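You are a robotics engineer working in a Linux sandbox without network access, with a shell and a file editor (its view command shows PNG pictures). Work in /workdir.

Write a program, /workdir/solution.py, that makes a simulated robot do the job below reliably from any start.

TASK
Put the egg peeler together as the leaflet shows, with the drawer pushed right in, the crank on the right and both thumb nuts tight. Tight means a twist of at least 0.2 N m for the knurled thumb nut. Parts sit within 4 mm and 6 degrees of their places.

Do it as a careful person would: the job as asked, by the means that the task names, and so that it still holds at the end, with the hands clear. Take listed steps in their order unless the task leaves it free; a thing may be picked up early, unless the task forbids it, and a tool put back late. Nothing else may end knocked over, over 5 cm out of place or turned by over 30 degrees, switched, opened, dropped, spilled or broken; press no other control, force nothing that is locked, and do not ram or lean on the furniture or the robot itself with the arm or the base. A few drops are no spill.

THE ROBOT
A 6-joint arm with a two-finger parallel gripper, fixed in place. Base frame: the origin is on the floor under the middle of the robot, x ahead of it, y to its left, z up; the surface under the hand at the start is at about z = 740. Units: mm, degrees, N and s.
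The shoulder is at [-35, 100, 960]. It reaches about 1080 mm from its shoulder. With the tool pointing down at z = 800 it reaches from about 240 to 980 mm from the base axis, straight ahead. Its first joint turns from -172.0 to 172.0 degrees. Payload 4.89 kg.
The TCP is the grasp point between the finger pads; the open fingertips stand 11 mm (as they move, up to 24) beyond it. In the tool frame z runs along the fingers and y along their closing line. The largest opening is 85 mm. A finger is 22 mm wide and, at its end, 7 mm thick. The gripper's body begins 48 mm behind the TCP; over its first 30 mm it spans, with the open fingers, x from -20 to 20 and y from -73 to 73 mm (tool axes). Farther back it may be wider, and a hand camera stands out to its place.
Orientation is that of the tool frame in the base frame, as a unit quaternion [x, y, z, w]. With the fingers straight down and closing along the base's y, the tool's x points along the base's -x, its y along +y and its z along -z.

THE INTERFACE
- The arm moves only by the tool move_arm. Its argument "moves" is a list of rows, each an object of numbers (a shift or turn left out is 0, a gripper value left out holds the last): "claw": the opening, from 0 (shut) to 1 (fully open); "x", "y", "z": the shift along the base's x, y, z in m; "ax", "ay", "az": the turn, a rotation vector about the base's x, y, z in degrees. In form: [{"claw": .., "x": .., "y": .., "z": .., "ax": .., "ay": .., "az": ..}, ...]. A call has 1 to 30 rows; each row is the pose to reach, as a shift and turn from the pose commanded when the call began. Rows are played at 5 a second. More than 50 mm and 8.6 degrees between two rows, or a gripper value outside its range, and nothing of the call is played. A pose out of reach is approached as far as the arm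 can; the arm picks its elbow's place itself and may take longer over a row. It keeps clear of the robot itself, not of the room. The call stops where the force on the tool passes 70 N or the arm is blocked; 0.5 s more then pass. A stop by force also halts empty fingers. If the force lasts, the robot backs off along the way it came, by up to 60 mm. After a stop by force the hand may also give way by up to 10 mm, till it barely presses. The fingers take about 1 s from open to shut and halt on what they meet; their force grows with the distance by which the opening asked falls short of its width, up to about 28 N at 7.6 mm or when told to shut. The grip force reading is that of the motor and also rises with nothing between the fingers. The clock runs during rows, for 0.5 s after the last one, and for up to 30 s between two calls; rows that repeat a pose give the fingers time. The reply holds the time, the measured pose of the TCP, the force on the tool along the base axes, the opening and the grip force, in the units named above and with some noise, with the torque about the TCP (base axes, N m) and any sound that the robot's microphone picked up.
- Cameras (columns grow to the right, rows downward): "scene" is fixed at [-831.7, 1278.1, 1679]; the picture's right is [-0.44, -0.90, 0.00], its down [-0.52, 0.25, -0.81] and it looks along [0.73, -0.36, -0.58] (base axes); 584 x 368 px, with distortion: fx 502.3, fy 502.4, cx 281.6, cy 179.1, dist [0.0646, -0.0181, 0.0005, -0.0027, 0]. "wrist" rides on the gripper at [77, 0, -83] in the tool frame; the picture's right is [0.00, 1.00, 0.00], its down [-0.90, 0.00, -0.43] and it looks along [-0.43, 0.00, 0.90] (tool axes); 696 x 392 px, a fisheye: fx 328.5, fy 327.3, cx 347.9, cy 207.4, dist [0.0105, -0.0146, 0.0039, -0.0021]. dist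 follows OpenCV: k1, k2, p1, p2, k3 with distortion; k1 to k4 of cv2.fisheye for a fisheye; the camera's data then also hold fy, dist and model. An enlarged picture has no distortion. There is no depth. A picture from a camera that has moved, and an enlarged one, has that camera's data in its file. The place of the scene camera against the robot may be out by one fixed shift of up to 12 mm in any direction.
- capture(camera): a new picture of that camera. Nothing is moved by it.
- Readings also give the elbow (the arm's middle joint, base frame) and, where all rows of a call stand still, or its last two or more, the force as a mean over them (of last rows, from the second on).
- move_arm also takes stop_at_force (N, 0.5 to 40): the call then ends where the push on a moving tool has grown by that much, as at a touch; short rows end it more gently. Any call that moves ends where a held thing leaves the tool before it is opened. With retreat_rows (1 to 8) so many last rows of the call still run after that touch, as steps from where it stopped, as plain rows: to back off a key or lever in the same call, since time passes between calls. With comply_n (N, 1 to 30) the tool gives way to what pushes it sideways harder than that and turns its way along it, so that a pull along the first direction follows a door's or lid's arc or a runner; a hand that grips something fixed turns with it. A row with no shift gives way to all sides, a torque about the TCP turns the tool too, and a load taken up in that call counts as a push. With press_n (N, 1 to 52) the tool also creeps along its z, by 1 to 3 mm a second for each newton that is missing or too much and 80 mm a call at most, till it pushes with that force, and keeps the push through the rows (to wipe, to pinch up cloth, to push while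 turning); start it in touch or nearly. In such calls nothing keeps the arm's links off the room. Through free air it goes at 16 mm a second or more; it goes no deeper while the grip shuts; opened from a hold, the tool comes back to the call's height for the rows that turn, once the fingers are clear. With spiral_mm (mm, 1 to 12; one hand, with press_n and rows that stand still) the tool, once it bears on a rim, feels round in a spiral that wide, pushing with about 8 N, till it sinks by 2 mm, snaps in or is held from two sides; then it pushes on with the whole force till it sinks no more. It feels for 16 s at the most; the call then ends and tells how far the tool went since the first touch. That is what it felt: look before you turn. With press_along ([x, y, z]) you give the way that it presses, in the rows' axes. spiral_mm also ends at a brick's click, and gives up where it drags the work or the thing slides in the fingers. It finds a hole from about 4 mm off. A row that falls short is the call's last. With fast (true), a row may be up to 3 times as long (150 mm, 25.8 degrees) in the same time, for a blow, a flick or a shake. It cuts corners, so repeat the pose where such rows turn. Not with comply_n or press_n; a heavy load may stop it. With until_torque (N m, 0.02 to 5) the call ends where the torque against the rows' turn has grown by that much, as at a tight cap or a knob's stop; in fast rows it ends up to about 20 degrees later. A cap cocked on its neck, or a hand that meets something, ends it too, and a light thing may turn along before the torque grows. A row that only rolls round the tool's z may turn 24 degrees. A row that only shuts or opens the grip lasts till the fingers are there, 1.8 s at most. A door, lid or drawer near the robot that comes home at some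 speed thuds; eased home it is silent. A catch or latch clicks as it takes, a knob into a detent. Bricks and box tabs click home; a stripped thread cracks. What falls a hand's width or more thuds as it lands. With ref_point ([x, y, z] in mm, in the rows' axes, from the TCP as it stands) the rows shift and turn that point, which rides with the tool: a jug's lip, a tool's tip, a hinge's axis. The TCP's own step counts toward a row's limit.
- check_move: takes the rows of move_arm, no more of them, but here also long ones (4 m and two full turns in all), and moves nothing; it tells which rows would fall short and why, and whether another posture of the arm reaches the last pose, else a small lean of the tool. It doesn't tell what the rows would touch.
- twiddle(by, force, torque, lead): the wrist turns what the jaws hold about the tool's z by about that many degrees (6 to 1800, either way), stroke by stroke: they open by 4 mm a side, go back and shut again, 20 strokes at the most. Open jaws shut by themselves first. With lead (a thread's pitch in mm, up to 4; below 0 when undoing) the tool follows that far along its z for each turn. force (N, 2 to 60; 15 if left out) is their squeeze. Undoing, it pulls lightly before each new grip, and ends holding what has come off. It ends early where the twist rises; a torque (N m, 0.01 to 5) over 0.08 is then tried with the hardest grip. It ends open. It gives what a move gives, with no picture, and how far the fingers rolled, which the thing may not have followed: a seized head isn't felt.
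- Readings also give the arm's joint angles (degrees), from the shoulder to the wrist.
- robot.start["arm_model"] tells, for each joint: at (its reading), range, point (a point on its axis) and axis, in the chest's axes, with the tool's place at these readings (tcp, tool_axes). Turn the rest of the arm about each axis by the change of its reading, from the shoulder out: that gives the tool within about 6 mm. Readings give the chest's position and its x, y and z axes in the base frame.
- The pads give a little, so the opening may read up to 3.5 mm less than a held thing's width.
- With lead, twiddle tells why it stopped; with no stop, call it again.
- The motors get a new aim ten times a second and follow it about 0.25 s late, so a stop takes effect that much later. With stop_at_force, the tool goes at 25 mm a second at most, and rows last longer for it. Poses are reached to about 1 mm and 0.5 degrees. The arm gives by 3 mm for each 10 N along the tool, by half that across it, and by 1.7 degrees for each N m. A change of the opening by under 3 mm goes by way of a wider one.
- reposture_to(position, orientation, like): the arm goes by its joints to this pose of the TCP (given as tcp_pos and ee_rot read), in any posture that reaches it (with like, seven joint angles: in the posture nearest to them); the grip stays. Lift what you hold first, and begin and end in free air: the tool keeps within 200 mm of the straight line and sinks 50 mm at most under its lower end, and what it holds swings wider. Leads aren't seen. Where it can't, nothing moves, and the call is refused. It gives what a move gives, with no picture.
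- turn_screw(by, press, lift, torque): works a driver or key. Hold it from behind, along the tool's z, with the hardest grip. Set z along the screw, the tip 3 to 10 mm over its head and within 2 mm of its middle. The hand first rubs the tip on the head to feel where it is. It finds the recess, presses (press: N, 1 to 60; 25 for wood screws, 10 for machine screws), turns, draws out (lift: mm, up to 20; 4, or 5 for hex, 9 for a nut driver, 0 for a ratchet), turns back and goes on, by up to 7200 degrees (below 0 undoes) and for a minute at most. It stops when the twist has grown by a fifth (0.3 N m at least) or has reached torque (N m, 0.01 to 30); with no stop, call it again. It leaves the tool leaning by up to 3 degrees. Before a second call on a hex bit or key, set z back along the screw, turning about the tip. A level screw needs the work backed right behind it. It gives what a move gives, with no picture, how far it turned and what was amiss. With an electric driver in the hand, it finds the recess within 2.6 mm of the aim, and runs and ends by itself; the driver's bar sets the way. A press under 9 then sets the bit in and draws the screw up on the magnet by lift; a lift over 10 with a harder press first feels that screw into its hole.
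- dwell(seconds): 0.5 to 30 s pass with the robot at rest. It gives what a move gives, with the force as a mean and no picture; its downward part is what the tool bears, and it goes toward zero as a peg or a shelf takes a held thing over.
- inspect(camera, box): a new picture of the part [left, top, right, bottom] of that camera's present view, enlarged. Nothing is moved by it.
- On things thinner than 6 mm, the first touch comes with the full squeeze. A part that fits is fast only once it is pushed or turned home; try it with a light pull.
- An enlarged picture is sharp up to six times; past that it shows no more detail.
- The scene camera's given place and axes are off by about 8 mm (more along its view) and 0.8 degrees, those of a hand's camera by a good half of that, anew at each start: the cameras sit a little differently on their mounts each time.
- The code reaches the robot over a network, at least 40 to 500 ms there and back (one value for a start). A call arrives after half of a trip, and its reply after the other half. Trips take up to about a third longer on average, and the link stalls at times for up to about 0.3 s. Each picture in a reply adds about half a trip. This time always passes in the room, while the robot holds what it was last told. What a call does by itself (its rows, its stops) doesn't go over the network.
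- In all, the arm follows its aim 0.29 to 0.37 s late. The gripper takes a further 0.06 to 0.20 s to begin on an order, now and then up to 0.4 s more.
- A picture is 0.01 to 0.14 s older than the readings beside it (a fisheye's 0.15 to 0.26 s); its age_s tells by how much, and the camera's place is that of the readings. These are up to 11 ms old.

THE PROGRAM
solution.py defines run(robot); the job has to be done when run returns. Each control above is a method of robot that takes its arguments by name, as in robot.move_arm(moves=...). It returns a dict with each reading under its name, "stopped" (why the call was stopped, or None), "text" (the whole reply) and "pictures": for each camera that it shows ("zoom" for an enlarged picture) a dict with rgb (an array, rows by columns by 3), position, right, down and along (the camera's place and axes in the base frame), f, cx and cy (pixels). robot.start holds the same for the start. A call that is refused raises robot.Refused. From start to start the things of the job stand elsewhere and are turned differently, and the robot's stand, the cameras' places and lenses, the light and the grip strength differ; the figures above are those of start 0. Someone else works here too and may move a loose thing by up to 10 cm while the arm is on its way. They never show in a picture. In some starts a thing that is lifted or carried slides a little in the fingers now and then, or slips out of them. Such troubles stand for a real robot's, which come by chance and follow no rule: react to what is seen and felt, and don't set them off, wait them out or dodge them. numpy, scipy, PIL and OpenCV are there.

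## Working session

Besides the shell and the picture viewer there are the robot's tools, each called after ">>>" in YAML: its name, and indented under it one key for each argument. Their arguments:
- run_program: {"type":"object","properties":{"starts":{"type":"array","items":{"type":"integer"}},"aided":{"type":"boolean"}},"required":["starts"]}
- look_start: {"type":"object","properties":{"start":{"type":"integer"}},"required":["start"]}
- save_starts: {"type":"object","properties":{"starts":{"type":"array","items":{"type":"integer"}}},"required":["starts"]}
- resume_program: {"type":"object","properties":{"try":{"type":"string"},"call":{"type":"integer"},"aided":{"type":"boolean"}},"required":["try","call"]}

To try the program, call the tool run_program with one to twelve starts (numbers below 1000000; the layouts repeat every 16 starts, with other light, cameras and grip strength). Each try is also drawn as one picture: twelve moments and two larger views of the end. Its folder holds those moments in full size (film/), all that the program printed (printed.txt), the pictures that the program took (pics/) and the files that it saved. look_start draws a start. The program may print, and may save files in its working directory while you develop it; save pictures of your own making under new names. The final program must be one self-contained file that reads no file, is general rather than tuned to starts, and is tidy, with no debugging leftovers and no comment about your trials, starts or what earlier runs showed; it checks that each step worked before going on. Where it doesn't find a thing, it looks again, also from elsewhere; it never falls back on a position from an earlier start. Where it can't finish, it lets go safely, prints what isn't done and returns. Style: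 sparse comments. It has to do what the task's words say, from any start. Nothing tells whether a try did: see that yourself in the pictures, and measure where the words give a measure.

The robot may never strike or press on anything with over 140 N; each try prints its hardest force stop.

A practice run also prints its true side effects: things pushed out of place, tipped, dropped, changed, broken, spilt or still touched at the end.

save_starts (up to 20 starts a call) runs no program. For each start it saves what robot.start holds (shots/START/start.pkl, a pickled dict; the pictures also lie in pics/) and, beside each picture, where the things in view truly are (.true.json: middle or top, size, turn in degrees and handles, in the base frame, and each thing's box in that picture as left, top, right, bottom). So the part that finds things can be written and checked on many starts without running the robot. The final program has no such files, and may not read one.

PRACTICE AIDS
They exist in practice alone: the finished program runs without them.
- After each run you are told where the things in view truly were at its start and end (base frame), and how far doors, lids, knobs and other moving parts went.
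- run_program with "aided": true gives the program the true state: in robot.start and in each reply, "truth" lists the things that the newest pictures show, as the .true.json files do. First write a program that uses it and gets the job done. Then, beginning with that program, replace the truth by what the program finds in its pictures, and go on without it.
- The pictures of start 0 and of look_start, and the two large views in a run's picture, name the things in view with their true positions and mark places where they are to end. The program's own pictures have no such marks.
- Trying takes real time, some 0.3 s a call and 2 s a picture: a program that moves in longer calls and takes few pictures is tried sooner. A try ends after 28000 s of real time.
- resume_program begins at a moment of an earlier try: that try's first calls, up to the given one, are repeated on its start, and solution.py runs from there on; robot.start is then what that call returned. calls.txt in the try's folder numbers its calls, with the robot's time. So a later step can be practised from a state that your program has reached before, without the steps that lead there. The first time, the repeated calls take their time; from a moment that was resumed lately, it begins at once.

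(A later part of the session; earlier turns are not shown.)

```bash
cd /workdir; cat src/i_hand.py; cat src/e_arm.py
```

```text
# ---------------------------------------------------------------- picking, carrying and seating

PLAY_IN_HAND = {SPIRAL: (2, 2, 2, 4, 2, 3), PIPE: (0.5, 0.2, 0.7, 0.4, 1, 2), DRAWER: (2, 0.3, 1.5, 1, 0.5, 0.3),
                FUNNEL: (0.7, 0.2, 1, 0.3, 1, 0), NUT: (0.7, 0.1, 0.3, 0, 1, 0), ROLLER: (2, 0.1, 2, 0, 3, 0.1)}
SPINDLES = {PIPE: Z, SPIRAL: X}
TOLERANCE = 3.6


class Hand:
    def __init__(self, bench):
        self.bench, self.arm, self.held = bench, bench.arm, None

    def pinches(self, width):
        return max(width - 4.5, 1.5) < self.arm.gap < width + 3.5

    def hang(self, *targets):
        """How far the hand, its wrist or what it holds reach under the tool: now, upright or at a target."""
        depths = [24.0]
        for T in (self.arm.aim, *targets):
            depths += [T[2, 3] - lowest(T, MAX_GAP), T[2, 3] - self.arm.wrist_balls(T)[:, 2].min() + WRIST_RADIUS]
            for t in (T, upright(T) if lean(T) > STEEP else T) if self.held else ():
                depths.append(T[2, 3] - footprint(self.held.shape, t @ self.held.T)[:, 2].min() + self.held.slack)
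        return max(depths)

    def cruise(self, *targets):
        """The tool's level at which it passes over everything."""
        return self.bench.top + 22 + self.hang(*targets)

    def travel(self, target, **options):
        self.arm.travel(self.arm.within_reach(target), self.cruise(target), rest=2, **options)

    def nudge(self, shift, force):
        """Shifts the tool slowly along the frame's axes; returns whether it met that force."""
        return self.arm.move(pose(*self.bench.F[:3, :3] @ shift) @ self.arm.aim, step=0.35, stop_at_force=force)

    def spot(self, part):
        """Measures the part in a close picture."""
        (shape, T), others = part, self.bench.things(part)
        view, turns = self.arm.look(footprint(shape, T, 15)), bool(KINDS[shape].period or lean(T) > 20)
        level, axes = levelled(shape, T)
        guess = scan(level, axes, [view], (8, 8, 0, 0, 0, 4 * turns), (1, 1, 1, 1, 1, 0.5), others)
        fit = refine(level, guess, [view], (3, 3, 0, 3 * (shape is SPIRAL), 0, 2 * turns), others)
        note('spot', shape.name, fit, untwist(inv(axes) @ fit.T), view=view, draw=[(shape, fit.T @ level.local)])  #dev
        if fit.support < (0.35 if shape is SPIRAL else 0.42 if part.fallen else 0.55):
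            part.fallen = True
            raise Trouble(f'the {shape.name} is not where it was')
        part.T = fit.T @ level.local

    def pick(self, transfer):
        arm, part, grip = self.arm, transfer.part, transfer.grip
        symmetry = inv(part.T) @ transfer.source
        self.travel(transfer.source @ grip.T @ pose(z=-100), gap=grip.width + PICK_PLAY)
        self.spot(part)
        part.T = part.T @ symmetry
        goal = part.T @ grip.T
        arm.go(goal @ pose(z=-65), rest=0)
        stopped = arm.move(goal, step=5, stop_at_force=5)
        note('descend', stopped, untwist(inv(goal) @ arm.T), arm.force)  #dev
        tips = rectangle((-8, 8), (-arm.gap / 2 - 4, arm.gap / 2 + 4)) + tip_length(arm.gap) * Z
        part.bumps = np.vstack([part.bumps, np.insert(apply(arm.T, tips), 3, 0, axis=1)])
        if stopped:
            if (inv(goal) @ arm.T)[2, 3] < -3:
                raise Trouble(f'the fingers met something above the {part.shape.name}')
            arm.go(arm.aim @ pose(z=-1.5))
        arm.grip(0)
        note('grip', arm.gap, grip.width, arm.reading['finger_force'], arm.force)  #dev
        if not self.pinches(grip.width):
            raise Trouble(f'the fingers missed the {part.shape.name}')
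        self.held = Held(part, grip)
        self.held.pinch = twist(untwist(inv(arm.T) @ goal) * [1, 0, 1, 0, 1, 0]) @ self.held.pinch
        self.bench.loose.remove(part)
        bottom, top = arm.aim, raised(arm.aim, 30)
        if arm.move(top, step=5, stop_at_force=14, rest=3) and arm.move(top, step=2, stop_at_force=14, rest=3):
            arm.move(bottom, step=2, stop_at_force=20)
            self.bench.loose.append(part)
            self.let_go()
            raise Trouble(f'the {part.shape.name} does not come up')
        part.bumps = part.bumps[:0]
        note('lifted', arm.gap, arm.force, arm.torque)  #dev

    def drag(self, part, shift):
        """Slides a flat part over the table under the fingertips."""
        arm, points, gap = self.arm, self.bench.obstacles(part, False), 40
        top = part.centre + (tip_length(gap) + 2) * Z
        poses = [tool(top, heading(part.T) + turn) for turn in (90, -90, 0, 180)]
        poses = [T for T in poses if all(map(arm.reaches, (raised(T, 50), shift @ T)))]
        if not poses:
            raise Trouble(f'the {part.shape.name} is out of reach')
        T = max(poses, key=lambda T: min(12, *(clearance(t, gap, points, 0) for t in (T, shift @ T))))
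        self.travel(raised(T, 50), gap=gap)
        if arm.move(raised(T, 8), step=5, stop_at_force=5) or not arm.move(raised(T, -6), step=0.7, stop_at_force=5):
            raise Trouble(f'the fingers did not come to rest on the {part.shape.name}')
        note('pressed', arm.force, untwist(inv(T) @ arm.T))  #dev
        arm.move(shift @ arm.aim, step=3, press_n=6)
        arm.lose_aim()
        note('dragged', arm.force, untwist(inv(T) @ arm.T))  #dev
        arm.go(raised(arm.aim, 50), step=15)
        part.T = shift @ part.T

    def let_go(self):
        arm, width = self.arm, self.held.grip.width
        self.held = None
        arm.grip(width + RELEASE_PLAY)
        arm.go(arm.within_reach(arm.aim @ pose(z=-70)), step=20)

    def measure_held(self, view):
        """Updates how the part lies in the fingers, where it may have slid."""
        held = self.held
        shape = held.shape
        if not self.pinches(held.grip.width):
            raise Trouble(f'the {shape.name} is not in the fingers')
        play = PLAY_IN_HAND.get(shape, (1, 0.1, 0.4, 0.2, 1, 0.1))
        slide = np.array([1, 0, held.grip.width > 10, 0, held.grip.width > 10 and shape is not DRAWER, 0])
        if held.slack:
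            play, slide = (0, 0.1, 0, 0.2, 0, 0.1), np.zeros(6)
        if held.part.fallen:
            play = np.maximum(play, slide * [2, 0, 2, 0, 3, 0] + [0, 0, 0, 1.5, 0, 0])
        start = view.hand @ held.pinch
        fits = [refine(held, start, [view], play)]
        may_have_spun = shape in SPINDLES and fits[0].support < 0.8
        for angle in range(-24, 25, 1 if shape is PIPE else 3) if may_have_spun else (0,):
            spun = start @ twist(np.r_[0, 0, 0, angle * held.local[:3, :3] @ SPINDLES.get(shape, Z)])
            slid = scan(held, spun, [view], slide * [10, 0, 12, 0, 14, 0], [1] * 6)
            fits.append(refine(held, slid, [view], np.maximum(play, 2.5 * slide)))

        def merit(fit):
            return fit.count * (fit.support - 0.4 + 0.07 * (fit is fits[0]) - 0.005 * norm(untwist(inv(start) @ fit.T)))
        fit = max(fits, key=merit)
        note('held', shape.name, fits[0], untwist(inv(start) @ fits[0].T), *([] if fit is fits[0] else ['SLID', fit, untwist(inv(start) @ fit.T)]), view=view, draw=[(held, fit.T)])  #dev
        if fit.support > 0.3:
            held.pinch = inv(view.hand) @ fit.T

    def present(self, seat, height):
        """Carries the part over its seat and checks on both it and the frame."""
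        arm, bench, held = self.arm, self.bench, self.held
        for measured in (False, True):
            self.travel(held.tool_for(bench.F @ pose(-0.4 * seat[0, 3], 0, height) @ seat))
            view = arm.look(whole=held.shape is not DRAWER)
            self.measure_held(view)
            others = [*bench.built()[1:], (held.shape, view.hand @ held.T)]
            fit = refine(FRAME, bench.F, [view], (2, 2, 0, 0, 0, 0.5), others)
            note('frame', fit, untwist(inv(bench.F) @ fit.T), view=view, draw=[(FRAME, fit.T)], others=others)  #dev
            shift = norm(untwist(inv(bench.F) @ fit.T)[[0, 1, 5]] * [1, 1, 2])
            if measured or fit.count < 60 or fit.support > 0.5 and shift < (4 if lean(arm.aim) > STEEP else 1.8):
                return
            if not bench.follow_frame(bench.F, self.hang()):
                raise Trouble('the frame is not where it was')

    def lower(self, P, entry, tip=(0, 0, 0), tolerance=0.15):
        """Lowers the part to P, circling lightly where it bears; its tip meets its guides entry mm above P.

        Returns whether it went in.
        """
        arm, held = self.arm, self.held
        goal, target, point = held.tool_for(P), apply(P, tip), apply(held.T, tip)
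        clear = max(entry, self.bench.top - target[2]) + held.slack + 14
        while clear > entry + held.slack + 14 and arm.posture(raised(goal, clear))[2] < 8:
            clear -= 4
        arm.square_up(raised(goal, clear), tolerance)
        seated, weight, moment = arm.aim.copy(), arm.force, arm.torque
        seated[:3, 3] = target - arm.T[:3, :3] @ point

        def offset():
            return apply(arm.T, point) - target

        def sink(level, step, force):
            stopped = arm.move(pose(*centre, level) @ seated, step=step, stop_at_force=force, rest=3)
            note('sunk', bool(stopped), offset(), untwist(inv(P) @ arm.T @ held.T)[3:], arm.force - weight, (arm.torque - moment) @ arm.T[:3, :3])  #dev
            return bool(stopped) or (arm.force - weight)[2] > 2 or abs((arm.torque - moment) @ arm.T[:3, 1]) > 0.09

        centre, radii = np.zeros(2), [1.3, 2.0, 2.7, 1.6, 2.3, 3.0]
        arm.go(raised(seated, clear), rest=0)
        blocked, deep, rim = sink(entry + held.slack + 4, 5, 4), 0, -np.inf
        for _ in range(40):
            if offset()[2] < 1.5 or deep >= 3:
                break
            inside = offset()[2] < entry - 5
            rim = max(rim, offset()[2]) if blocked and not inside else -np.inf
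            push = (arm.force - weight)[:2]
            if inside and norm(push) > 2.5:
                centre, deep = centre + 0.2 * push, deep + 0.5 * blocked
            elif blocked:
                if not radii:
                    break
                radius, level, deep = radii.pop(0), max(offset()[2] - 1.2, rim - 3), deep + inside
                angles = np.linspace(0, 360, int(5.5 * radius) + 1)
                circle = [pose(*radius * direction(angle)[:2], level) @ seated for angle in angles]
                caught = arm.move(*circle, pose(z=level) @ seated, stop_at_force=7, rest=0)
                centre = offset()[:2] if caught else np.zeros(2)
                note('circled', radius, bool(caught), offset())  #dev
            depth = 3 if blocked and not inside else 14 if inside else 7
            blocked = sink(max(offset()[2] - depth, rim - 5.5, -1.5), 2.5 if inside else 1, 6 if inside else 3)
        if offset()[2] < np.clip(entry - 5, 1.5, entry / 2 + held.slack):
            return True
        arm.move(raised(arm.aim, clear - offset()[2]), step=5, stop_at_force=14)
        return False

    def set_down(self, P):
        """Puts the held part on the table or back on its rest; failing that, on what it meets there."""
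        arm, held, part = self.arm, self.held, self.held.part
        self.travel(raised(held.tool_for(P), self.bench.top - P[2, 3] + 30))
        self.measure_held(arm.look(whole=True))
        above = raised(held.tool_for(P), 32)
        P = arm.within_reach(above) @ inv(above) @ P
        if self.lower(P, 16 if part.shape in (PIPE, GUARD, FUNNEL) else 10, tolerance=0.4):
            part.T = held.tool_for(P) @ held.T
        else:
            arm.move(raised(held.tool_for(P), -2), step=2, stop_at_force=3)
            part.T, part.fallen = arm.T @ held.T, True
        self.bench.loose.append(part)
        self.let_go()

    def confirm(self, shape, seat, seen):
        """Checks in pictures from two sides that the part sits in the frame; returns its measured seat."""
        arm, bench = self.arm, self.bench
        P, others, views = bench.F @ seat, bench.built(), []
        centre, box = apply(P, shape.points.mean(0)), footprint(shape, P, 12)
        yaw, turn = tool_angles(arm.aim)[0], 40 if shape is DRAWER else 70
        if lean(arm.aim) < STEEP and norm(arm.aim[:3, 3] - centre) < 220:
            arm.go(arm.within_reach(raised(arm.aim, 40)), rest=2)
            views.append(arm.look(box))
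        else:
            yaw = heading(bench.F) + 90 if shape is DRAWER else arm.outward(centre)
        for side in sorted((yaw + turn, yaw - turn), key=lambda side: abs(wrap(side - arm.outward(centre)))):
            T = arm.viewpoint(centre, 230, side, 10, bench.top + 91) if len(views) < 2 else None
            if T is not None:
                self.travel(T, gap=MAX_GAP)
                views.append(arm.look(box))
        guesses = [P @ pose(roll=roll) for roll in range(-30, 31, 6)] if shape is SPIRAL else [P]
        guess = max(guesses, key=lambda T: refine(shape, T, views, (1, 0.5, 0.5, 2, 0, 0), others, (1.0,)).support)
        fit = refine(shape, guess, views, (3, 3, 3, 2, 2, 2), others, (3, 2, 1.2, 0.7, 0.4, 0.3))
        if fit.support < 0.7 and shape not in (SPIRAL, DRAWER):
            other = settle(shape, guess, views, others)
            note('  settled', fit, other, untwist(inv(P) @ other.T))  #dev
            fit = other if other.support > fit.support + 0.12 else fit
        note('confirm', shape.name, fit, untwist(inv(P) @ fit.T), deviation(shape, fit.T, P), view=views[0], draw=[(shape, fit.T)], others=others)  #dev
        note('  second', view=views[-1], draw=[(shape, fit.T)], others=others)  #dev
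        least = 0.3 if shape in (SPIRAL, DRAWER) else 0.45 if seen else 0.6
        if fit.support < least or deviation(shape, fit.T, P) > TOLERANCE:
            raise Trouble(f'the {shape.name} does not sit in its place')
        return inv(bench.F) @ fit.T

# ---------------------------------------------------------------- the arm

TABLE, MAX_GAP, SWING_RADIUS, WRIST_RADIUS, STEEP = 740.0, 85.0, 740.0, 43.0, 33.0


class Arm:
    """Moves the tool along straight paths, and takes the hand camera's pictures."""

    def __init__(self, robot):
        self.robot, self.reading = robot, robot.start
        self.aim, self.landings = self.T, np.full(2, 4)
        self.mount = np.eye(4)
        self.lens = View(robot.start['pictures']['wrist'])
        model = robot.start['arm_model']
        points, axis = np.array(model['point']), np.array(model['axis'][1])
        flat = points - np.outer(points @ axis, axis)
        self.shoulder = points[0] + robot.start['chest position']
        self.span = norm(flat[3] - flat[1]) + norm(flat[4] - flat[3])
        self.offset, self.wrist = (points[6] - points[0]) @ axis, norm(flat[6] - flat[4] - (flat[6] - flat[4])[2] * Z)
        self.length = (points[4] - model['tcp']) @ -np.array(model['tool_axes'][2])
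        scene = View(robot.start['pictures']['scene'])
        self.middle = self.outward(scene.on_level(scene.centre, TABLE))

    @property
    def T(self):
        T = pose(*self.reading['tcp_pos'])
        T[:3, :3] = Rotation.from_quat(self.reading['ee_rot']).as_matrix()
        return T

    @property
    def gap(self):
        return self.reading['finger_gap']

    @property
    def force(self):
        return np.array(self.reading.get('mean force', self.reading['ft_force']))

    @property
    def torque(self):
        return np.array(self.reading['ft_torque'])

    @property
    def relaxed(self):
        return norm(self.force) < 5 and norm(self.torque) < 0.4

    def links(self, T):
        """The wrist's centre at T, the first joint's angle, and the directions of the wrist's two links."""
        centre = T[:3, 3] - self.length * T[:3, 2]
        w = centre - self.shoulder
        first = bearing(w) - np.degrees(np.arcsin(min(1.0, self.offset / norm(w[:2]))))
        side = direction(first + 90)
        return centre, first, side, unit(np.cross(side, T[:3, 2]))

    def posture(self, T):
        """The first and last joint's angles at T, and the reach that is left."""
        centre, first, side, link = self.links(T)
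        last = np.degrees(np.arctan2(np.cross(link, T[:3, 0]) @ T[:3, 2], link @ T[:3, 0]))
        return first, last, self.span - norm(centre - self.shoulder + self.wrist * link - self.offset * side)

    def wrist_balls(self, T):
        """The centres of balls that enclose the wrist and the end of the forearm."""
        centre, _, side, link = self.links(T)
        bend = centre + (self.wrist + 10) * link
        end = centre + self.wrist * link - (self.offset + 15) * side
        forearm = end + 150 * unit(self.shoulder + 500 * Z - end)
        corners = [centre + 100 * T[:3, 2], centre - 20 * T[:3, 2], bend, end, forearm]
        return np.linspace(corners[:-1], corners[1:], 5).reshape(-1, 3)

    def reaches(self, T, spare=6.0, turn=170.0):
        (centre, _, side, _), (_, last, left) = self.links(T), self.posture(T)
        steady = abs(side @ T[:3, 2]) < 0.87 and T[2, 2] < 0.05 and abs(T[2, 0]) < 0.985
        near = min(norm(point[:2] - self.shoulder[:2]) for point in (centre, T[:3, 3]))
        return steady and left > spare and abs(last) < turn and near > 260

    def outward(self, point):
        return bearing(point[:2] - self.shoulder[:2])

    def polar(self, radius, angle, z):
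        """A point about the base; angle 0 is toward the table's middle."""
        return self.shoulder * [1, 1, 0] + radius * direction(self.middle + angle) + z * Z

    def within_reach(self, T):
        """T drawn toward the base as far as it takes."""
        T = T.copy()
        while self.posture(T)[2] < 8 and norm(T[:2, 3] - self.shoulder[:2]) > 300:
            T[:3, 3] -= 5 * direction(self.outward(T[:3, 3]))
        return T

    def unwound(self, T):
        first, last, _ = self.posture(T)
        angles = tool_angles(T)
        angles[0] = first - last + wrap(angles[0] - first + last)
        return np.r_[T[:3, 3], angles]

    def call(self, name, **arguments):
        try:
            self.reading = getattr(self.robot, name)(**arguments)
        except self.robot.Refused as error:
            raise Trouble(f'{name} was refused: {error}')
        return self.reading

    def lose_aim(self):
        self.aim, self.landings = self.T, np.ones(2, int)

    def play(self, poses, gap=None, **options):
        """One call; returns why it stopped, or None."""
        rows = []
        for T in poses:
            turn = Rotation.from_matrix(T[:3, :3] @ self.aim[:3, :3].T).as_rotvec(degrees=True)
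            values = map(float, [*(T[:3, 3] - self.aim[:3, 3]) / 1000, *turn])
            rows.append(dict(zip(('x', 'y', 'z', 'ax', 'ay', 'az'), values)))
            if gap is not None:
                rows[-1]['claw'] = float(np.clip(gap / MAX_GAP, 0, 1))
        start = self.aim
        stopped = self.call('move_arm', moves=rows, **options)['stopped']
        self.aim = poses[-1].copy()
        touch = re.search(r"row (\d+).*on the row's line", stopped or '')
        if touch:
            path = [start, *poses[:int(touch[1])]]
            ways = [(path[-1] - T)[:3, 3] for T in path[::-1]]
            self.aim, way = path[-1].copy(), unit(next((way for way in ways if norm(way) > 0.01), Z))
            self.aim[:3, 3] += way * ((self.T - self.aim)[:3, 3] @ way)
        elif stopped:
            self.lose_aim()
            if 'left the tool' in stopped:
                raise Trouble('it slipped out of the fingers')
        miss = untwist(inv(self.aim) @ self.T).reshape(2, 3)
        if (norm(miss) > [6.5, 2]).any() and (stopped or self.relaxed):
            self.lose_aim()
        elif not stopped and self.relaxed:
            # The motors land about their aim, so the mean landing tells where that aim is.
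            moved = np.max([norm(untwist(inv(start) @ T).reshape(2, 3)) for T in poses], 0) > [10, 3]
            self.landings = np.minimum(self.landings + moved, 10)
            self.aim = self.aim @ twist((miss * (moved / self.landings)[:, None]).ravel())
        return stopped

    def move(self, *targets, gap=None, step=45.0, turn=8.0, rest=1, free=False, **options):
        """Straight through the targets. Only in free air may the wrist take the long way round."""
        poses, a = [], self.unwound(self.aim)
        for target in targets:
            b = self.unwound(target)
            if not free and (abs(b[3] - a[3]) > 180 or self.posture(target)[2] < 0):
                raise Trouble('a pose is out of reach')
            n = int(max(1, np.ceil(norm(b[:3] - a[:3]) / step), np.ceil(np.abs(b[3:] - a[3:]).sum() / turn)))
            poses += [tool(v[:3], *v[3:]) for v in np.linspace(a, b, n + 1)[1:]]
            a = b
        poses += poses[-1:] * rest
        while poses:
            turned = [norm(untwist(inv(self.aim) @ T)[3:]) for T in poses[:30]]
            n = next((i for i, angle in enumerate(turned) if angle > 165), len(turned))
            stopped = self.play(poses[:n], gap, **options)
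            if stopped:
                return stopped
            poses = poses[n:]
        return None

    def go(self, *targets, **options):
        stopped = self.move(*targets, **options)
        if stopped:
            raise Trouble(f'the arm was stopped: {stopped}')

    def grip(self, gap):
        self.play([self.aim] * 3, gap)
        return self.gap

    def drawn_in(self, T):
        """T drawn toward the table's middle, where the wrist has room to turn."""
        T, middle = T.copy(), self.polar(SWING_RADIUS - 90, 0, T[2, 3])
        while norm(T[:2, 3] - self.shoulder[:2]) > SWING_RADIUS:
            T[:3, 3] += 5 * unit(middle - T[:3, 3])
        return self.within_reach(T)

    def travel(self, target, height, **options):
        """Up to the height, across, and down to the target; wide turns are made nearer to the base."""
        def column(T):
            rise = max(0.0, height - T[2, 3])
            top = self.within_reach(raised(T, rise))
            while rise > 0 and self.posture(raised(T, rise))[2] < 8:
                rise -= 5
            swing = self.drawn_in(upright(top) if lean(T) > STEEP else top)
            return [raised(T, max(rise, 0)), top, swing if wide else top]
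        change = self.unwound(target) - self.unwound(self.aim)
        wide = abs(change[3]) > 25 or norm(change[:2]) > 200 or norm(change[4:]) > 50
        way = [self.aim, *column(self.aim), *column(target)[::-1], target]
        self.go(*[b for a, b in zip(way, way[1:]) if np.abs(a - b).max() > 1e-3] or [target], free=True, **options)

    def square_up(self, T, tolerance):
        """Swings the wrist to and fro until it lands on T's heading."""
        self.go(T)
        for attempt in range(10):
            if abs(untwist(self.T @ inv(T))[5]) < tolerance:
                break
            self.go(tool(T[:3, 3], *tool_angles(T) + (3.5 + 0.3 * attempt) * (-1) ** attempt * X), T)

    def look(self, points=None, whole=False):
        """The whole picture, or enlarged: the part of it that holds the points, or its whole middle."""
        if points is None and not whole:
            picture = self.robot.capture(camera='wrist')['pictures']['wrist']
        else:
            self.lens.T = self.T @ CAMERA @ self.mount
            size = np.array(self.lens.rgb.shape[1::-1])
            uv = np.array([(0, 0), size]) if whole else self.lens.project(points)
            low, high = (uv.min(0) - 12).clip([120, 0], size - [180, 60]), (uv.max(0) + 12).clip(60, size - [120, 0])
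            box = [int(v) for v in (*low, *np.maximum(high, low + 60))]
            picture = self.robot.inspect(camera='wrist', box=box)['pictures']['zoom']
        return View(picture, self.T[:3, 3], self.gap, self.mount)

    def viewpoint(self, target, distance, yaw, pitch, floor):
        """A pose above the floor level from which the camera sees the target, leaning outward if reach asks for it."""
        axis = np.cross(direction(self.outward(target)), Z)
        for extra, angle in itertools.product(range(0, 400, 20), range(0, 50, 5)):
            T = twist(np.r_[0, 0, 0, axis * angle]) @ tool((0, 0, 0), yaw, pitch)
            T[:3, 3] = target - apply(T @ CAMERA, (distance + extra) * np.array([0, -0.17, 0.98]))
            if self.reaches(T) and T[2, 3] >= floor:
                return T
        return None
```

```bash
cd /workdir; cat src/a_base.py; grep -n -i "nudged\|STEP\|TROUBLE\|lower\|confirm" runs/037_start141/log.txt | tail -60
```

```text
"""Puts the egg peeler together in the leaflet's order, guided by the hand camera and by touch.

Lengths are in mm and angles in degrees. Poses are 4 x 4 matrices. The frame's own axes are
x to the right, y to the back and z up.
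"""
import itertools
import re

import cv2
import numpy as np
from scipy import fft, ndimage
from scipy.spatial import KDTree
from scipy.spatial.transform import Rotation

X, Y, Z = np.eye(3)


class Trouble(Exception):
    """A step did not work."""


def pose(x=0.0, y=0.0, z=0.0, yaw=0.0, pitch=0.0, roll=0.0):
    T = np.eye(4)
    T[:3, :3] = Rotation.from_euler('ZYX', [yaw, pitch, roll], degrees=True).as_matrix()
    T[:3, 3] = x, y, z
    return T


def twist(d):
    T = np.eye(4)
    T[:3, :3] = Rotation.from_rotvec(d[3:6], degrees=True).as_matrix()
    T[:3, 3] = d[:3]
    return T


def untwist(T):
    return np.r_[T[:3, 3], Rotation.from_matrix(T[:3, :3]).as_rotvec(degrees=True)]


def inv(T):
    return np.linalg.inv(T)


def apply(T, points):
    return np.asarray(points, float) @ T[:3, :3].T + T[:3, 3]


def raised(T, dz):
    return pose(z=dz) @ T


def norm(v):
    return np.linalg.norm(v, axis=-1)


def unit(v):
    return v / (norm(v)[..., None] + 1e-12)


def wrap(angle):
    return (angle + 180.0) % 360.0 - 180.0


def bearing(v):
    return float(np.degrees(np.arctan2(v[1], v[0])))


def heading(T):
    return bearing(T[:, 0])


def direction(angle):
    return np.array([np.cos(np.radians(angle)), np.sin(np.radians(angle)), 0.0])


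def tilt(T):
    return float(np.degrees(np.arccos(np.clip(T[2, 2], -1, 1))))


def lean(T):
    return min(tilt(T), 180 - tilt(T))


FINGERS_DOWN = np.diag([-1.0, 1.0, -1.0, 1.0])


def tool(point, yaw, pitch=0.0, roll=0.0):
    """Fingers down, the camera looking toward yaw; a pitch swings the fingertips that way."""
    return pose(*point, yaw, -pitch, roll) @ FINGERS_DOWN


def tool_angles(T):
    yaw, pitch, roll = Rotation.from_matrix((T @ FINGERS_DOWN)[:3, :3]).as_euler('ZYX', degrees=True)
    return np.array([yaw, -pitch, roll])


def upright(T):
    return tool(T[:3, 3], tool_angles(T)[0])


def tip_length(gap):
    """How far the fingertips stand beyond the TCP at this opening."""
    return float(np.interp(gap, [0, 17, 34, 51, 68, 85], [23.9, 24.4, 23.3, 20.8, 17.2, 11.1]))

3:  31   47.8 STEP drawer
14:  56  112.8 confirm shell drawer <0.57 n376> [ 0.35 -0.37 -0.05 -0.36  0.23  0.11] 0.51 #3
16:  56  112.8 STEP front roller
30:  78  156.5 confirm rubber roller <0.92 n385> [-0.11  0.4   1.07 -0.   -0.21 -0.02] 1.15 #8
32:  78  156.5 STEP back roller
44: 101  199.9 confirm rubber roller <0.91 n407> [ 0.32 -0.65  0.9   0.    0.11  0.07] 1.16 #13
46: 101  199.9 STEP feed spiral
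70: 137  278.0 confirm feed spiral <0.41 n886> [  0.57   0.61  -0.07 -23.87   0.04  -0.57] 0.69 #18
72: 137  278.0 STEP left bar
85: 153  310.9 nudged [1.28 0.04 0.55] [0.9 0.2 0.3]
86: 159  319.3 confirm bearing bar <0.95 n391> [-0.56  0.35  0.31  0.48 -0.01  0.19] 0.70 #23
88: 159  319.3 STEP right bar
101: 175  352.7 nudged [-0.01  0.17 -0.52] [0.5 0.2 2.2]
102: 181  361.3 confirm bearing bar <0.95 n390> [-0.12  1.62  0.2  -0.02 -0.01 -0.05] 1.64 #28
104: 181  361.3 STEP left nut
119: 209  557.4 confirm thumb nut <0.97 n209> [-0.46  0.28  1.07  0.53  0.06  0.  ] 1.18 #33
121: 209  557.4 STEP right nut
136: 237  785.5 confirm thumb nut <0.97 n210> [ 0.1  -0.36  1.01  0.03 -0.12 -0.  ] 1.07 #38
138: 237  785.5 STEP splash guard
156: 264  841.1 confirm splash guard <0.91 n380> [-0.63 -0.04 -0.6   0.4   0.08  0.06] 0.89 #43
158: 264  841.1 STEP spray pipe
215: 334  992.1 TROUBLE the spray pipe does not go in 
223: 372 1060.7 STEP spray pipe
230: 380 1082.3 TROUBLE it slipped out of the fingers 
238: 416 1160.8 STEP spray pipe
255: 442 1228.7 confirm spray pipe <0.84 n544> [-0.29  0.18  0.47 -0.41 -0.85  0.21] 1.17 #61
257: 442 1228.7 STEP funnel
269: 462 1267.8 confirm water funnel <0.91 n320> [-0.64  0.68  0.68 -0.72  0.41 -0.  ] 1.35 #66
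```

```bash
cd /workdir; sed -n 72,103p runs/037_start141/log.txt; sed -n 158,256p runs/037_start141/log.txt; grep -h "nudged\|confirm bearing" runs/03[57]_start*/log.txt
```

```text
 137  278.0 STEP left bar
 137  278.0 take bearing bar 0.45 0 [64.29 -0.   -0.01] [53.91 -0.01  0.01]
 139  281.6 spot bearing bar <0.95 n180> [ 0.92  0.48  0.    0.   -0.   -0.06] #20
 141  286.6 descend None [ 0.86  0.09 -0.8   0.07 -0.35  0.12] [-0.8 -0.1 -0.7]
 142  288.3 grip 18.00 18 27.00 [-0.03  0.12  0.21]
 143  290.8 lifted 18.00 [-0.13  0.14 -0.06] [ 0.01  0.   -0.01]
 145  294.7 held bearing bar <0.96 n156> [ 0.07 -0.02 -0.18 -0.01 -0.19 -0.04] #21
 145  294.7 frame <0.78 n768> [-0.27  0.17 -0.   -0.    0.    0.  ] #22
 148  299.0 sunk False [-1.31 -0.18 34.09] [-0.46 -0.18  0.14] [ 0.03  0.25 -0.95] [-0.02  0.    0.01]
 149  301.8 sunk False [-0.41 -0.18 27.09] [-0.46 -0.18  0.14] [-0.2   0.48 -0.42] [-0.    0.    0.05]
 150  304.5 sunk False [-0.21 -0.88 20.39] [-0.46 -0.18  0.14] [-0.15  0.32 -0.81] [ 0.01 -0.02  0.02]
 151  307.0 sunk False [-0.31 -0.48  7.09] [-0.46 -0.18  0.14] [-0.23  0.46 -0.6 ] [-0.01 -0.02  0.03]
 152  309.1 sunk False [-0.11 -0.68 -0.21] [-0.46 -0.18  0.14] [-0.14 -0.16  1.8 ] [-0.05 -0.12  0.03]
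 153  310.9 nudged [1.28 0.04 0.55] [0.9 0.2 0.3]
 159  319.3 confirm bearing bar <0.95 n391> [-0.56  0.35  0.31  0.48 -0.01  0.19] 0.70 #23
 159  319.3   second #24
 159  319.3 STEP right bar
 159  319.3 take bearing bar 0.45 0 [-4.74  0.01 -0.  ] [53.91 -0.01  0.01]
 161  324.8 spot bearing bar <0.94 n180> [-0.6   0.3   0.   -0.    0.    0.17] #25
 163  329.5 descend None [ 1.21  0.62 -0.4  -0.01 -0.11  0.24] [-0.2 -0.2  0.3]
 164  331.2 grip 18.00 18 27.00 [ 0.15 -0.05  0.19]
 165  333.8 lifted 18.00 [ 0.08 -0.18 -0.49] [0.   0.01 0.02]
 167  337.3 held bearing bar <0.96 n156> [ 0.32  0.02 -0.1   0.01 -0.13  0.02] #26
 167  337.3 frame <0.73 n605> [-0.13 -0.21 -0.   -0.   -0.    0.01] #27
 170  341.6 sunk False [-0.57 -0.33 34.38] [-0.27 -0.04 -0.03] [ 0.27  0.7  -0.15] [ 0.   -0.01  0.03]
 171  344.4 sunk False [-0.67  0.47 27.98] [-0.27 -0.04 -0.03] [ 0.3   0.7  -0.22] [-0.01 -0.04  0.02]
 172  347.1 sunk False [-0.67  0.37 21.18] [-0.27 -0.04 -0.03] [ 0.01  0.88 -0.09] [-0.04  0.04  0.01]
 173  349.6 sunk False [-0.77  0.37  6.78] [-0.27 -0.04 -0.03] [ 0.34  0.58 -0.17] [0.01 0.02 0.02]
 174  351.7 sunk False [-0.72  0.29 -0.01] [-0.33 -0.14 -0.03] [-0.12  0.2   4.11] [-0.   -0.07  0.05]
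 175  352.7 nudged [-0.01  0.17 -0.52] [0.5 0.2 2.2]
 181  361.3 confirm bearing bar <0.95 n390> [-0.12  1.62  0.2  -0.02 -0.01 -0.05] 1.64 #28
 181  361.3   second #29
 264  841.1 STEP spray pipe
 264  841.1 take spray pipe 0.07 0 [-41.85   0.01  -0.02] [53.91 -0.01  0.01]
 266  845.8 spot spray pipe <0.79 n331> [-0.05  1.39 -0.   -0.    0.   -0.05] #45
 268  850.6 descend None [-0.23 -0.69 -0.08  0.2  -0.07 -0.21] [ 0.6  0.5 -0.4]
 269  852.3 grip 20.10 19.20 26.60 [ 0.08 -0.18  0.31]
 270  854.9 lifted 20.10 [ 0.19  0.2  -0.54] [ 0.02 -0.01 -0.02]
 272  859.2 held spray pipe <0.90 n299> [-0.11 -0.   -0.03 -0.21  0.16  0.28] #46
 272  859.2 frame <0.66 n568> [ 0.1   0.13  0.   -0.   -0.   -0.06] #47
 277  867.2 sunk False [-0.87 -0.35 19.53] [0.04 0.2  0.07] [0.4  0.02 0.3 ] [ 0.02 -0.   -0.07]
 278  870.2 sunk False [-0.7   0.82 13.34] [-0.07  0.51  0.17] [-0.87 -0.33  1.56] [-0.11  0.1  -0.07]
 279  872.7 circled 1.30 False [-0.63 -0.49 12.54]
 280  874.0 sunk True [-0.27 -0.65 12.23] [0.04 0.2  0.07] [ 0.4 -0.3  1.5] [-0.19  0.   -0.03]
 281  877.3 circled 2.00 False [-0.34 -1.09 12.04]
 282  879.1 sunk False [-0.15 -0.85 11.53] [-0.07  0.25  0.22] [ 1.39 -1.54  4.62] [-0.2   0.07 -0.06]
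 283  883.0 circled 2.70 False [ 0.12 -0.83 11.53]
 284  884.2 sunk True [ 0.01 -0.56 11.63] [0.14 0.15 0.07] [1.1 0.3 1.4] [-0.15 -0.03 -0.03]
 285  886.9 circled 1.60 False [-0.02 -1.24 10.94]
 286  888.3 sunk True [ 0.26 -1.17 10.54] [-0.02  0.35  0.07] [ 0.3 -0.8  0.7] [-0.22  0.01 -0.07]
 287  891.8 circled 2.30 False [ 0.35 -0.8  10.24]
 288  893.2 sunk True [ 1.03 -1.75  8.13] [0.04 0.2  0.07] [ 2.4 -1.3  0.9] [-0.21 -0.09  0.  ]
 289  894.4 sunk True [ 1.1  -1.84  8.33] [0.09 0.05 0.07] [ 1.9 -0.5  0.9] [-0.11 -0.03 -0.03]
 290  896.4 circled 3.00 True [ 1.84 -0.2   9.43]
 291  897.8 sunk True [3.04 0.48 7.93] [-0.12  0.15  0.07] [ 2.5 -2.8  2.2] [-0.18  0.03 -0.07]
 292  899.0 sunk True [2.94 0.48 8.03] [-0.12  0.15  0.07] [ 2.5 -1.9  3.1] [-0.16  0.07 -0.03]
 295  903.6 held spray pipe <0.75 n298> [ 0.01  0.03 -0.01 -0.44  0.91  0.32] #48
 295  903.6 frame <0.68 n554> [-0.23 -0.09 -0.   -0.   -0.   -0.05] #49
 300  915.2 sunk False [ 1.25 -0.08 19.95] [-0.22  0.17  0.11] [ 0.19  0.31 -0.03] [-0.    0.05 -0.02]
 301  917.5 sunk True [ 0.55  0.82 14.85] [-0.22  0.17  0.11] [-0.6  0.3  1.4] [-0.06  0.    0.02]
 302  920.0 circled 1.30 False [ 0.17  0.93 14.35]
 303  921.4 sunk True [ 0.15  1.22 13.75] [-0.21  0.17  0.01] [-0.7  0.6  1.5] [ 0.02 -0.01 -0.02]
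 304  924.7 circled 2.00 False [ 0.15  1.52 13.35]
 305  926.6 sunk False [-0.28  1.33 12.95] [-0.16  0.02  0.16] [-2.59  2.6   4.16] [ 0.07 -0.05 -0.05]
 306  930.6 circled 2.70 False [-0.63  1.43 12.85]
 307  932.3 sunk False [-0.56  1.94 11.95] [-0.27  0.07  0.16] [-2.86  1.9   3.75] [ 0.09  0.08 -0.01]
 308  935.0 circled 1.60 False [-0.72  1.5  12.95]
 309  936.3 sunk True [-0.75  1.82 12.45] [-0.22  0.17  0.11] [-3.67  2.1   4.47] [ 0.03  0.03 -0.02]
 310  939.8 circled 2.30 False [-1.25  1.62 12.35]
 311  941.0 sunk True [-0.96  1.74 11.95] [-0.27  0.07  0.16] [-0.5  0.6  1. ] [ 0.06  0.   -0.1 ]
 312  945.1 circled 3.00 True [-0.67  0.93 14.16]
 313  946.3 sunk True [-0.75  0.77 14.06] [-0.37  0.63  0.27] [-2.1  1.5  1.6] [-0.08 -0.01  0.03]
 316  950.7 held spray pipe <0.89 n298> [-0.02 -0.02 -0.48  0.61  0.89  0.22] #50
 316  950.7 frame <0.68 n560> [-0.05 -0.01 -0.   -0.   -0.    0.01] #51
 319  956.1 sunk False [-0.51 -0.1  20.84] [-0.39 -0.03 -0.05] [-0.01  0.12 -0.78] [-0.01  0.04 -0.02]
 320  958.8 sunk False [ 0.29 -0.1  15.24] [-0.39 -0.03 -0.05] [-0.42 -0.07  0.32] [ 0.01  0.05 -0.05]
 321  960.0 sunk True [ 0.08 -0.38 15.04] [-0.44 -0.13  0.05] [-0.4  1.1  1.3] [ 0.04  0.03 -0.06]
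 322  962.5 circled 1.30 False [-0.98  0.02 14.24]
 323  963.7 sunk True [-0.81  0.34 13.74] [-0.18  0.13 -0.04] [-2.1  1.   0.2] [ 0.04 -0.    0.02]
 324  967.0 circled 2.00 False [-0.88  0.32 14.14]
 325  968.4 sunk True [-0.69  0.44 14.04] [-0.28  0.18  0.06] [-3.35  2.01  3.6 ] [ 0.04 -0.01 -0.07]
 326  972.3 circled 2.70 False [-1.31  0.63 13.14]
 327  973.8 sunk True [-1.15  1.05 12.14] [-0.13 -0.03  0.06] [-1.7  0.9  0.4] [ 0.11 -0.04 -0.04]
 328  976.5 circled 1.60 False [-1.15  0.95 12.24]
 329  978.4 sunk False [-1.48  0.87 11.74] [-0.08 -0.18  0.05] [-1.67  0.89  4.15] [ 0.2  -0.01 -0.03]
 330  982.0 circled 2.30 False [-1.1   1.17 12.54]
 331  983.5 sunk True [-1.28  1.16 11.64] [-0.08 -0.18  0.21] [-1.61  1.2   3.05] [ 0.19 -0.   -0.08]
 332  987.8 circled 3.00 False [-1.24  1.02 12.44]
 333  989.2 sunk True [-0.91  1.36 11.44] [ 0.02 -0.23  0.05] [-1.   0.6  1.6] [ 0.04 -0.04 -0.02]
 334  992.1 TROUBLE the spray pipe does not go in 
 336  996.1 held spray pipe <0.87 n296> [ 0.26  0.05 -0.79  0.64  0.64  0.09] #52
 340 1006.8 sunk False [ 0.85  0.9  19.83] [0.15 0.02 0.  ] [-0.05  0.66 -0.38] [-0.06  0.01 -0.02]
 341 1009.7 sunk False [-0.25 -0.2  12.53] [0.15 0.02 0.  ] [-0.08  0.77 -0.43] [-0.04  0.03 -0.05]
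 342 1012.6 sunk False [-0.42  0.91  5.33] [ 0.19 -0.09  0.  ] [ 0.22  0.39 -0.19] [ 0.02 -0.01 -0.03]
 343 1014.5 sunk True [ 0.28 -0.29  0.33] [ 0.19 -0.09  0.  ] [-0.21  0.28  4.3 ] [ 0.1   0.01 -0.02]
 372 1060.7 follow <0.76 n1190> [-0.16 -0.12 -0.    0.   -0.    0.01]
 372 1060.7 loose [('water funnel', [371.9, 496.0, 739.2, -0.0]), ('spray pipe', [494.9, 321.0, 745.2, 48.1])]
 372 1060.7 STEP spray pipe
 372 1060.7 take spray pipe 0.07 0 [-41.93  -0.02   0.02] [53.91 -0.01  0.01]
 375 1071.5 spot spray pipe <0.79 n331> [ 0.9   0.37 -0.   -0.    0.    0.04] #53
 377 1076.1 descend None [ 0.54 -0.77 -0.28  0.02 -0.02  0.2 ] [ 0.  -0.5 -0.2]
 378 1077.8 grip 19.80 19.20 26.40 [0.11 0.08 0.51]
 379 1080.3 lifted 19.80 [-0.13  0.27 -0.92] [ 0.   -0.02  0.  ]
 380 1082.3 STOPPED stopped in row 7: the held thing left the tool; the commanded pose is now the measured one
 380 1082.3 TROUBLE it slipped out of the fingers 
 407 1123.3 follow <0.80 n1207> [-0.04 -0.13 -0.    0.   -0.    0.02]
 407 1123.3 loose [('water funnel', [370.7, 495.0, 739.2, -0.0]), ('spray pipe', [499.1, 313.7, 745.2, 47.3])]
 407 1123.3 seek wide spray pipe <0.80 n709> 0.34 [496.84 315.78 797.22] 6.93
 416 1160.8 seek close spray pipe <0.81 n1176> 0.66 [497.05 315.52 798.72] [ 0.02 -0.11  0.99] #54
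 416 1160.8   also #55
 416 1160.8   also #56
 416 1160.8   also #57
 416 1160.8 STEP spray pipe
 416 1160.8 take spray pipe 0.27 0 [-43.1   -5.1    4.09] [53.93 -0.01  0.01]
 419 1181.6 spot spray pipe <0.79 n331> [ 0.05 -0.01 -0.   -0.    0.    0.1 ] #58
 421 1186.2 descend None [-1.08 -0.07 -0.21 -0.08 -0.01  0.18] [-0.4 -0.1 -0.1]
 422 1188.1 grip 20.00 19.20 26.50 [-0.17 -0.13  0.05]
 423 1190.6 lifted 20.00 [-0.11  0.05 -0.84] [ 0.    0.   -0.01]
 425 1195.4 held spray pipe <0.90 n298> [-0.1  -0.01  0.6  -0.07  0.58 -0.16] #59
 425 1195.4 frame <0.64 n558> [-0.12  0.06 -0.   -0.   -0.   -0.08] #60
 428 1200.8 sunk False [-0.35 -1.03 20.57] [ 0.03  0.01 -0.02] [ 0.37  1.23 -0.56] [ 0.02 -0.    0.03]
 429 1203.2 sunk True [-0.35  0.17 14.17] [ 0.03  0.01 -0.02] [-1.09  2.24  1.41] [ 0.06  0.01 -0.  ]
 430 1205.7 circled 1.30 False [-0.24  0.5  13.67]
 431 1207.2 sunk True [-0.65  1.07 13.07] [ 0.03  0.01 -0.02] [-2.78  3.59  3.31] [ 0.03 -0.03 -0.  ]
 432 1210.7 circled 2.00 False [-1.14  0.7  12.37]
 433 1212.3 sunk True [-0.87  1.21 11.87] [-0.07 -0.19 -0.02] [-1.83  2.49  3.9 ] [0.01 0.01 0.03]
 434 1216.3 circled 2.70 False [-1.27  1.01 11.57]
 435 1218.2 sunk False [-1.21  0.75 10.87] [-0.07 -0.45  0.13] [-1.78  1.96  3.78] [ 0.12  0.08 -0.01]
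 436 1220.5 sunk False [-0.49  1.28  0.97] [ 0.08 -0.14 -0.02] [1.77 0.54 4.38] [-0.02  0.01 -0.01]
 442 1228.7 confirm spray pipe <0.84 n544> [-0.29  0.18  0.47 -0.41 -0.85  0.21] 1.17 #61
 442 1228.7   second #62
 176  395.9 nudged [0.44 0.27 0.11] [-1.1  0.1 -0.2]
 182  405.3 confirm bearing bar <0.95 n435> [-0.24 -0.09  0.53 -0.14  0.17  0.2 ] 0.58 #24
 198  443.2 nudged [0.29 0.79 0.64] [-0.1 -0.5  5.7]
 204  452.5 confirm bearing bar <0.93 n437> [ 0.34 -0.04  0.34 -0.4   0.06  0.11] 0.48 #29
 142  299.0 nudged [0.62 1.76 0.26] [-0.7 -0.1  3.4]
 148  307.9 confirm bearing bar <0.97 n391> [ 0.68  0.25  0.08  0.22 -0.05  0.16] 0.71 #23
 164  341.1 nudged [ 0.35  0.81 -0.02] [0.9 1.6 2.6]
 170  349.1 confirm bearing bar <0.97 n401> [-0.47  0.08  0.51  0.19  0.02  0.17] 0.69 #28
 165  363.3 nudged [ 0.4   0.29 -0.3 ] [-0.5 -0.9  2.2]
 171  372.4 confirm bearing bar <0.86 n393> [ 0.43 -0.16  0.39  0.29 -0.08  0.14] 0.61 #23
 188  410.0 nudged [ 1.01  1.13 -0.1 ] [-1.4 -0.2  1. ]
 194  419.3 confirm bearing bar <0.92 n396> [ 0.74  0.13  0.46 -0.49  0.01  0.04] 0.89 #28
 203  486.0 nudged [ 0.64  0.31 -0.23] [-0.1  1.3  1.2]
 209  496.6 confirm bearing bar <0.97 n392> [-0.05  0.09  0.33  0.41 -0.01 -0.  ] 0.34 #24
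 225  534.1 nudged [ 1.1   0.23 -0.07] [-0.6 -0.9  2.8]
 231  543.5 confirm bearing bar <0.97 n390> [-0.5  -0.12  0.55  0.47 -0.02  0.11] 0.77 #29
 195  495.2 nudged [0.57 0.02 1.09] [0.  0.8 2.5]
 201  505.3 confirm bearing bar <0.96 n434> [ 0.18 -0.17  0.76 -0.23  0.16  0.17] 0.80 #28
 293  787.0 nudged [ 0.47 -0.08  0.18] [ 0.7 -1.   2.3]
 299  795.5 confirm bearing bar <0.97 n393> [-0.7   0.21  1.04  0.52  0.19  0.11] 1.24 #51
 177  411.8 nudged [ 0.15 -0.84  0.4 ] [0.3 0.1 0.8]
 183  421.1 confirm bearing bar <0.96 n392> [-0.6   0.47  0.88  0.67  0.15 -0.13] 1.12 #25
 199  454.9 nudged [ 0.3   0.28 -0.08] [-0.5 -1.5  6.6]
 205  464.0 confirm bearing bar <0.95 n392> [-0.03  0.71  0.26  0.39 -0.02 -0.03] 0.71 #30
 240  548.2 nudged [-0.59  0.85 -0.05] [ 0.5 -0.2  1.8]
 246  557.2 confirm bearing bar <0.90 n441> [ 0.39  0.94  0.85 -0.74  0.04  0.14] 1.41 #29
 335  799.0 nudged [-0.19  0.31  0.16] [0.2 0.5 0.8]
 341  809.2 confirm bearing bar <0.94 n442> [ 0.59  0.61  0.32 -0.93 -0.05  0.22] 0.99 #52
 156  373.3 nudged [ 1.59 -0.65  1.6 ] [-0.4  0.2 -0.3]
 162  383.7 confirm bearing bar <0.97 n390> [ 0.5  -0.11  0.65  0.49  0.09  0.19] 0.85 #23
 178  421.9 nudged [ 1.16  0.45 -0.17] [-1.2  0.2  3.1]
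 184  432.2 confirm bearing bar <0.96 n395> [ 0.46 -0.09  0.11 -0.02 -0.05  0.11] 0.47 #28
 200  447.5 nudged [0.8  0.06 0.26] [0.4 1.3 2.7]
 206  457.1 confirm bearing bar <0.91 n423> [0.11 0.24 0.41 1.12 0.18 0.2 ] 0.76 #28
 222  490.3 nudged [0.35 0.08 0.56] [-0.6  0.3  2.9]
 228  498.8 confirm bearing bar <0.89 n391> [ 0.04  0.22  0.6   0.8  -0.02  0.1 ] 0.61 #33
 156  342.8 nudged [-0.1   0.31 -0.47] [ 0.  -0.1  0.4]
 162  352.2 confirm bearing bar <0.97 n392> [ 0.08  0.57  0.05  0.68 -0.09  0.14] 0.49 #23
 178  386.2 nudged [-0.46  0.45  0.52] [-0.6  0.3  6. ]
 184  394.8 confirm bearing bar <0.96 n438> [ 0.04  0.68  0.34 -0.5   0.09  0.08] 0.83 #28
 206  453.6 nudged [ 0.44  0.85 -0.13] [-1.3 -0.5  2.1]
 212  462.9 confirm bearing bar <0.94 n390> [ 0.15 -0.1  -0.16  0.6  -0.2   0.  ] 0.43 #23
 228  496.9 nudged [ 0.42 -0.02  0.13] [0.7 0.4 1. ]
 234  504.9 confirm bearing bar <0.95 n446> [-0.62  0.25 -0.02 -0.4   0.09 -0.04] 0.68 #28
 158  343.8 nudged [0.73 1.19 0.46] [-0.2  0.3  1.1]
 164  353.2 confirm bearing bar <0.96 n437> [-0.25  0.73  0.63  0.87  0.06  0.05] 0.91 #23
 180  386.7 nudged [0.17 0.06 0.34] [0.  0.1 3.5]
 186  395.6 confirm bearing bar <0.96 n438> [-0.18  0.33  0.81  0.49  0.2   0.05] 0.86 #28
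 238  608.5 nudged [0.5  0.9  0.22] [-0.3 -0.8  1.3]
 244  619.4 confirm bearing bar <0.98 n435> [-0.12  0.68  0.77  0.5   0.16  0.19] 0.99 #29
 260  658.2 nudged [-0.06  0.66  0.8 ] [-0.9  0.1  3.4]
 266  668.4 confirm bearing bar <0.95 n436> [ 0.33  0.06 -0.17 -0.56 -0.    0.16] 0.39 #34
 158  370.7 nudged [0.88 0.82 0.15] [0.3 0.4 2.8]
 164  381.2 confirm bearing bar <0.97 n390> [-0.    0.32  0.46  0.44  0.02  0.13] 0.53 #23
 181  419.1 nudged [0.81 0.66 0.02] [0.3 0.2 1.5]
 187  428.7 confirm bearing bar <0.97 n391> [0.17 0.13 0.27 0.41 0.01 0.09] 0.33 #28
 153  337.2 nudged [-0.07  0.57  0.65] [-2.2 -2.5  0. ]
 159  347.7 confirm bearing bar <0.97 n442> [ 0.63  0.47  0.83 -0.14  0.14  0.04] 1.16 #23
 175  383.0 nudged [ 0.16  0.98 -0.03] [0.3 1.1 2. ]
 181  391.8 confirm bearing bar <0.94 n402> [-0.87  0.5   0.82  0.67  0.18  0.19] 1.24 #28
 153  310.9 nudged [1.28 0.04 0.55] [0.9 0.2 0.3]
 159  319.3 confirm bearing bar <0.95 n391> [-0.56  0.35  0.31  0.48 -0.01  0.19] 0.70 #23
 175  352.7 nudged [-0.01  0.17 -0.52] [0.5 0.2 2.2]
 181  361.3 confirm bearing bar <0.95 n390> [-0.12  1.62  0.2  -0.02 -0.01 -0.05] 1.64 #28
```

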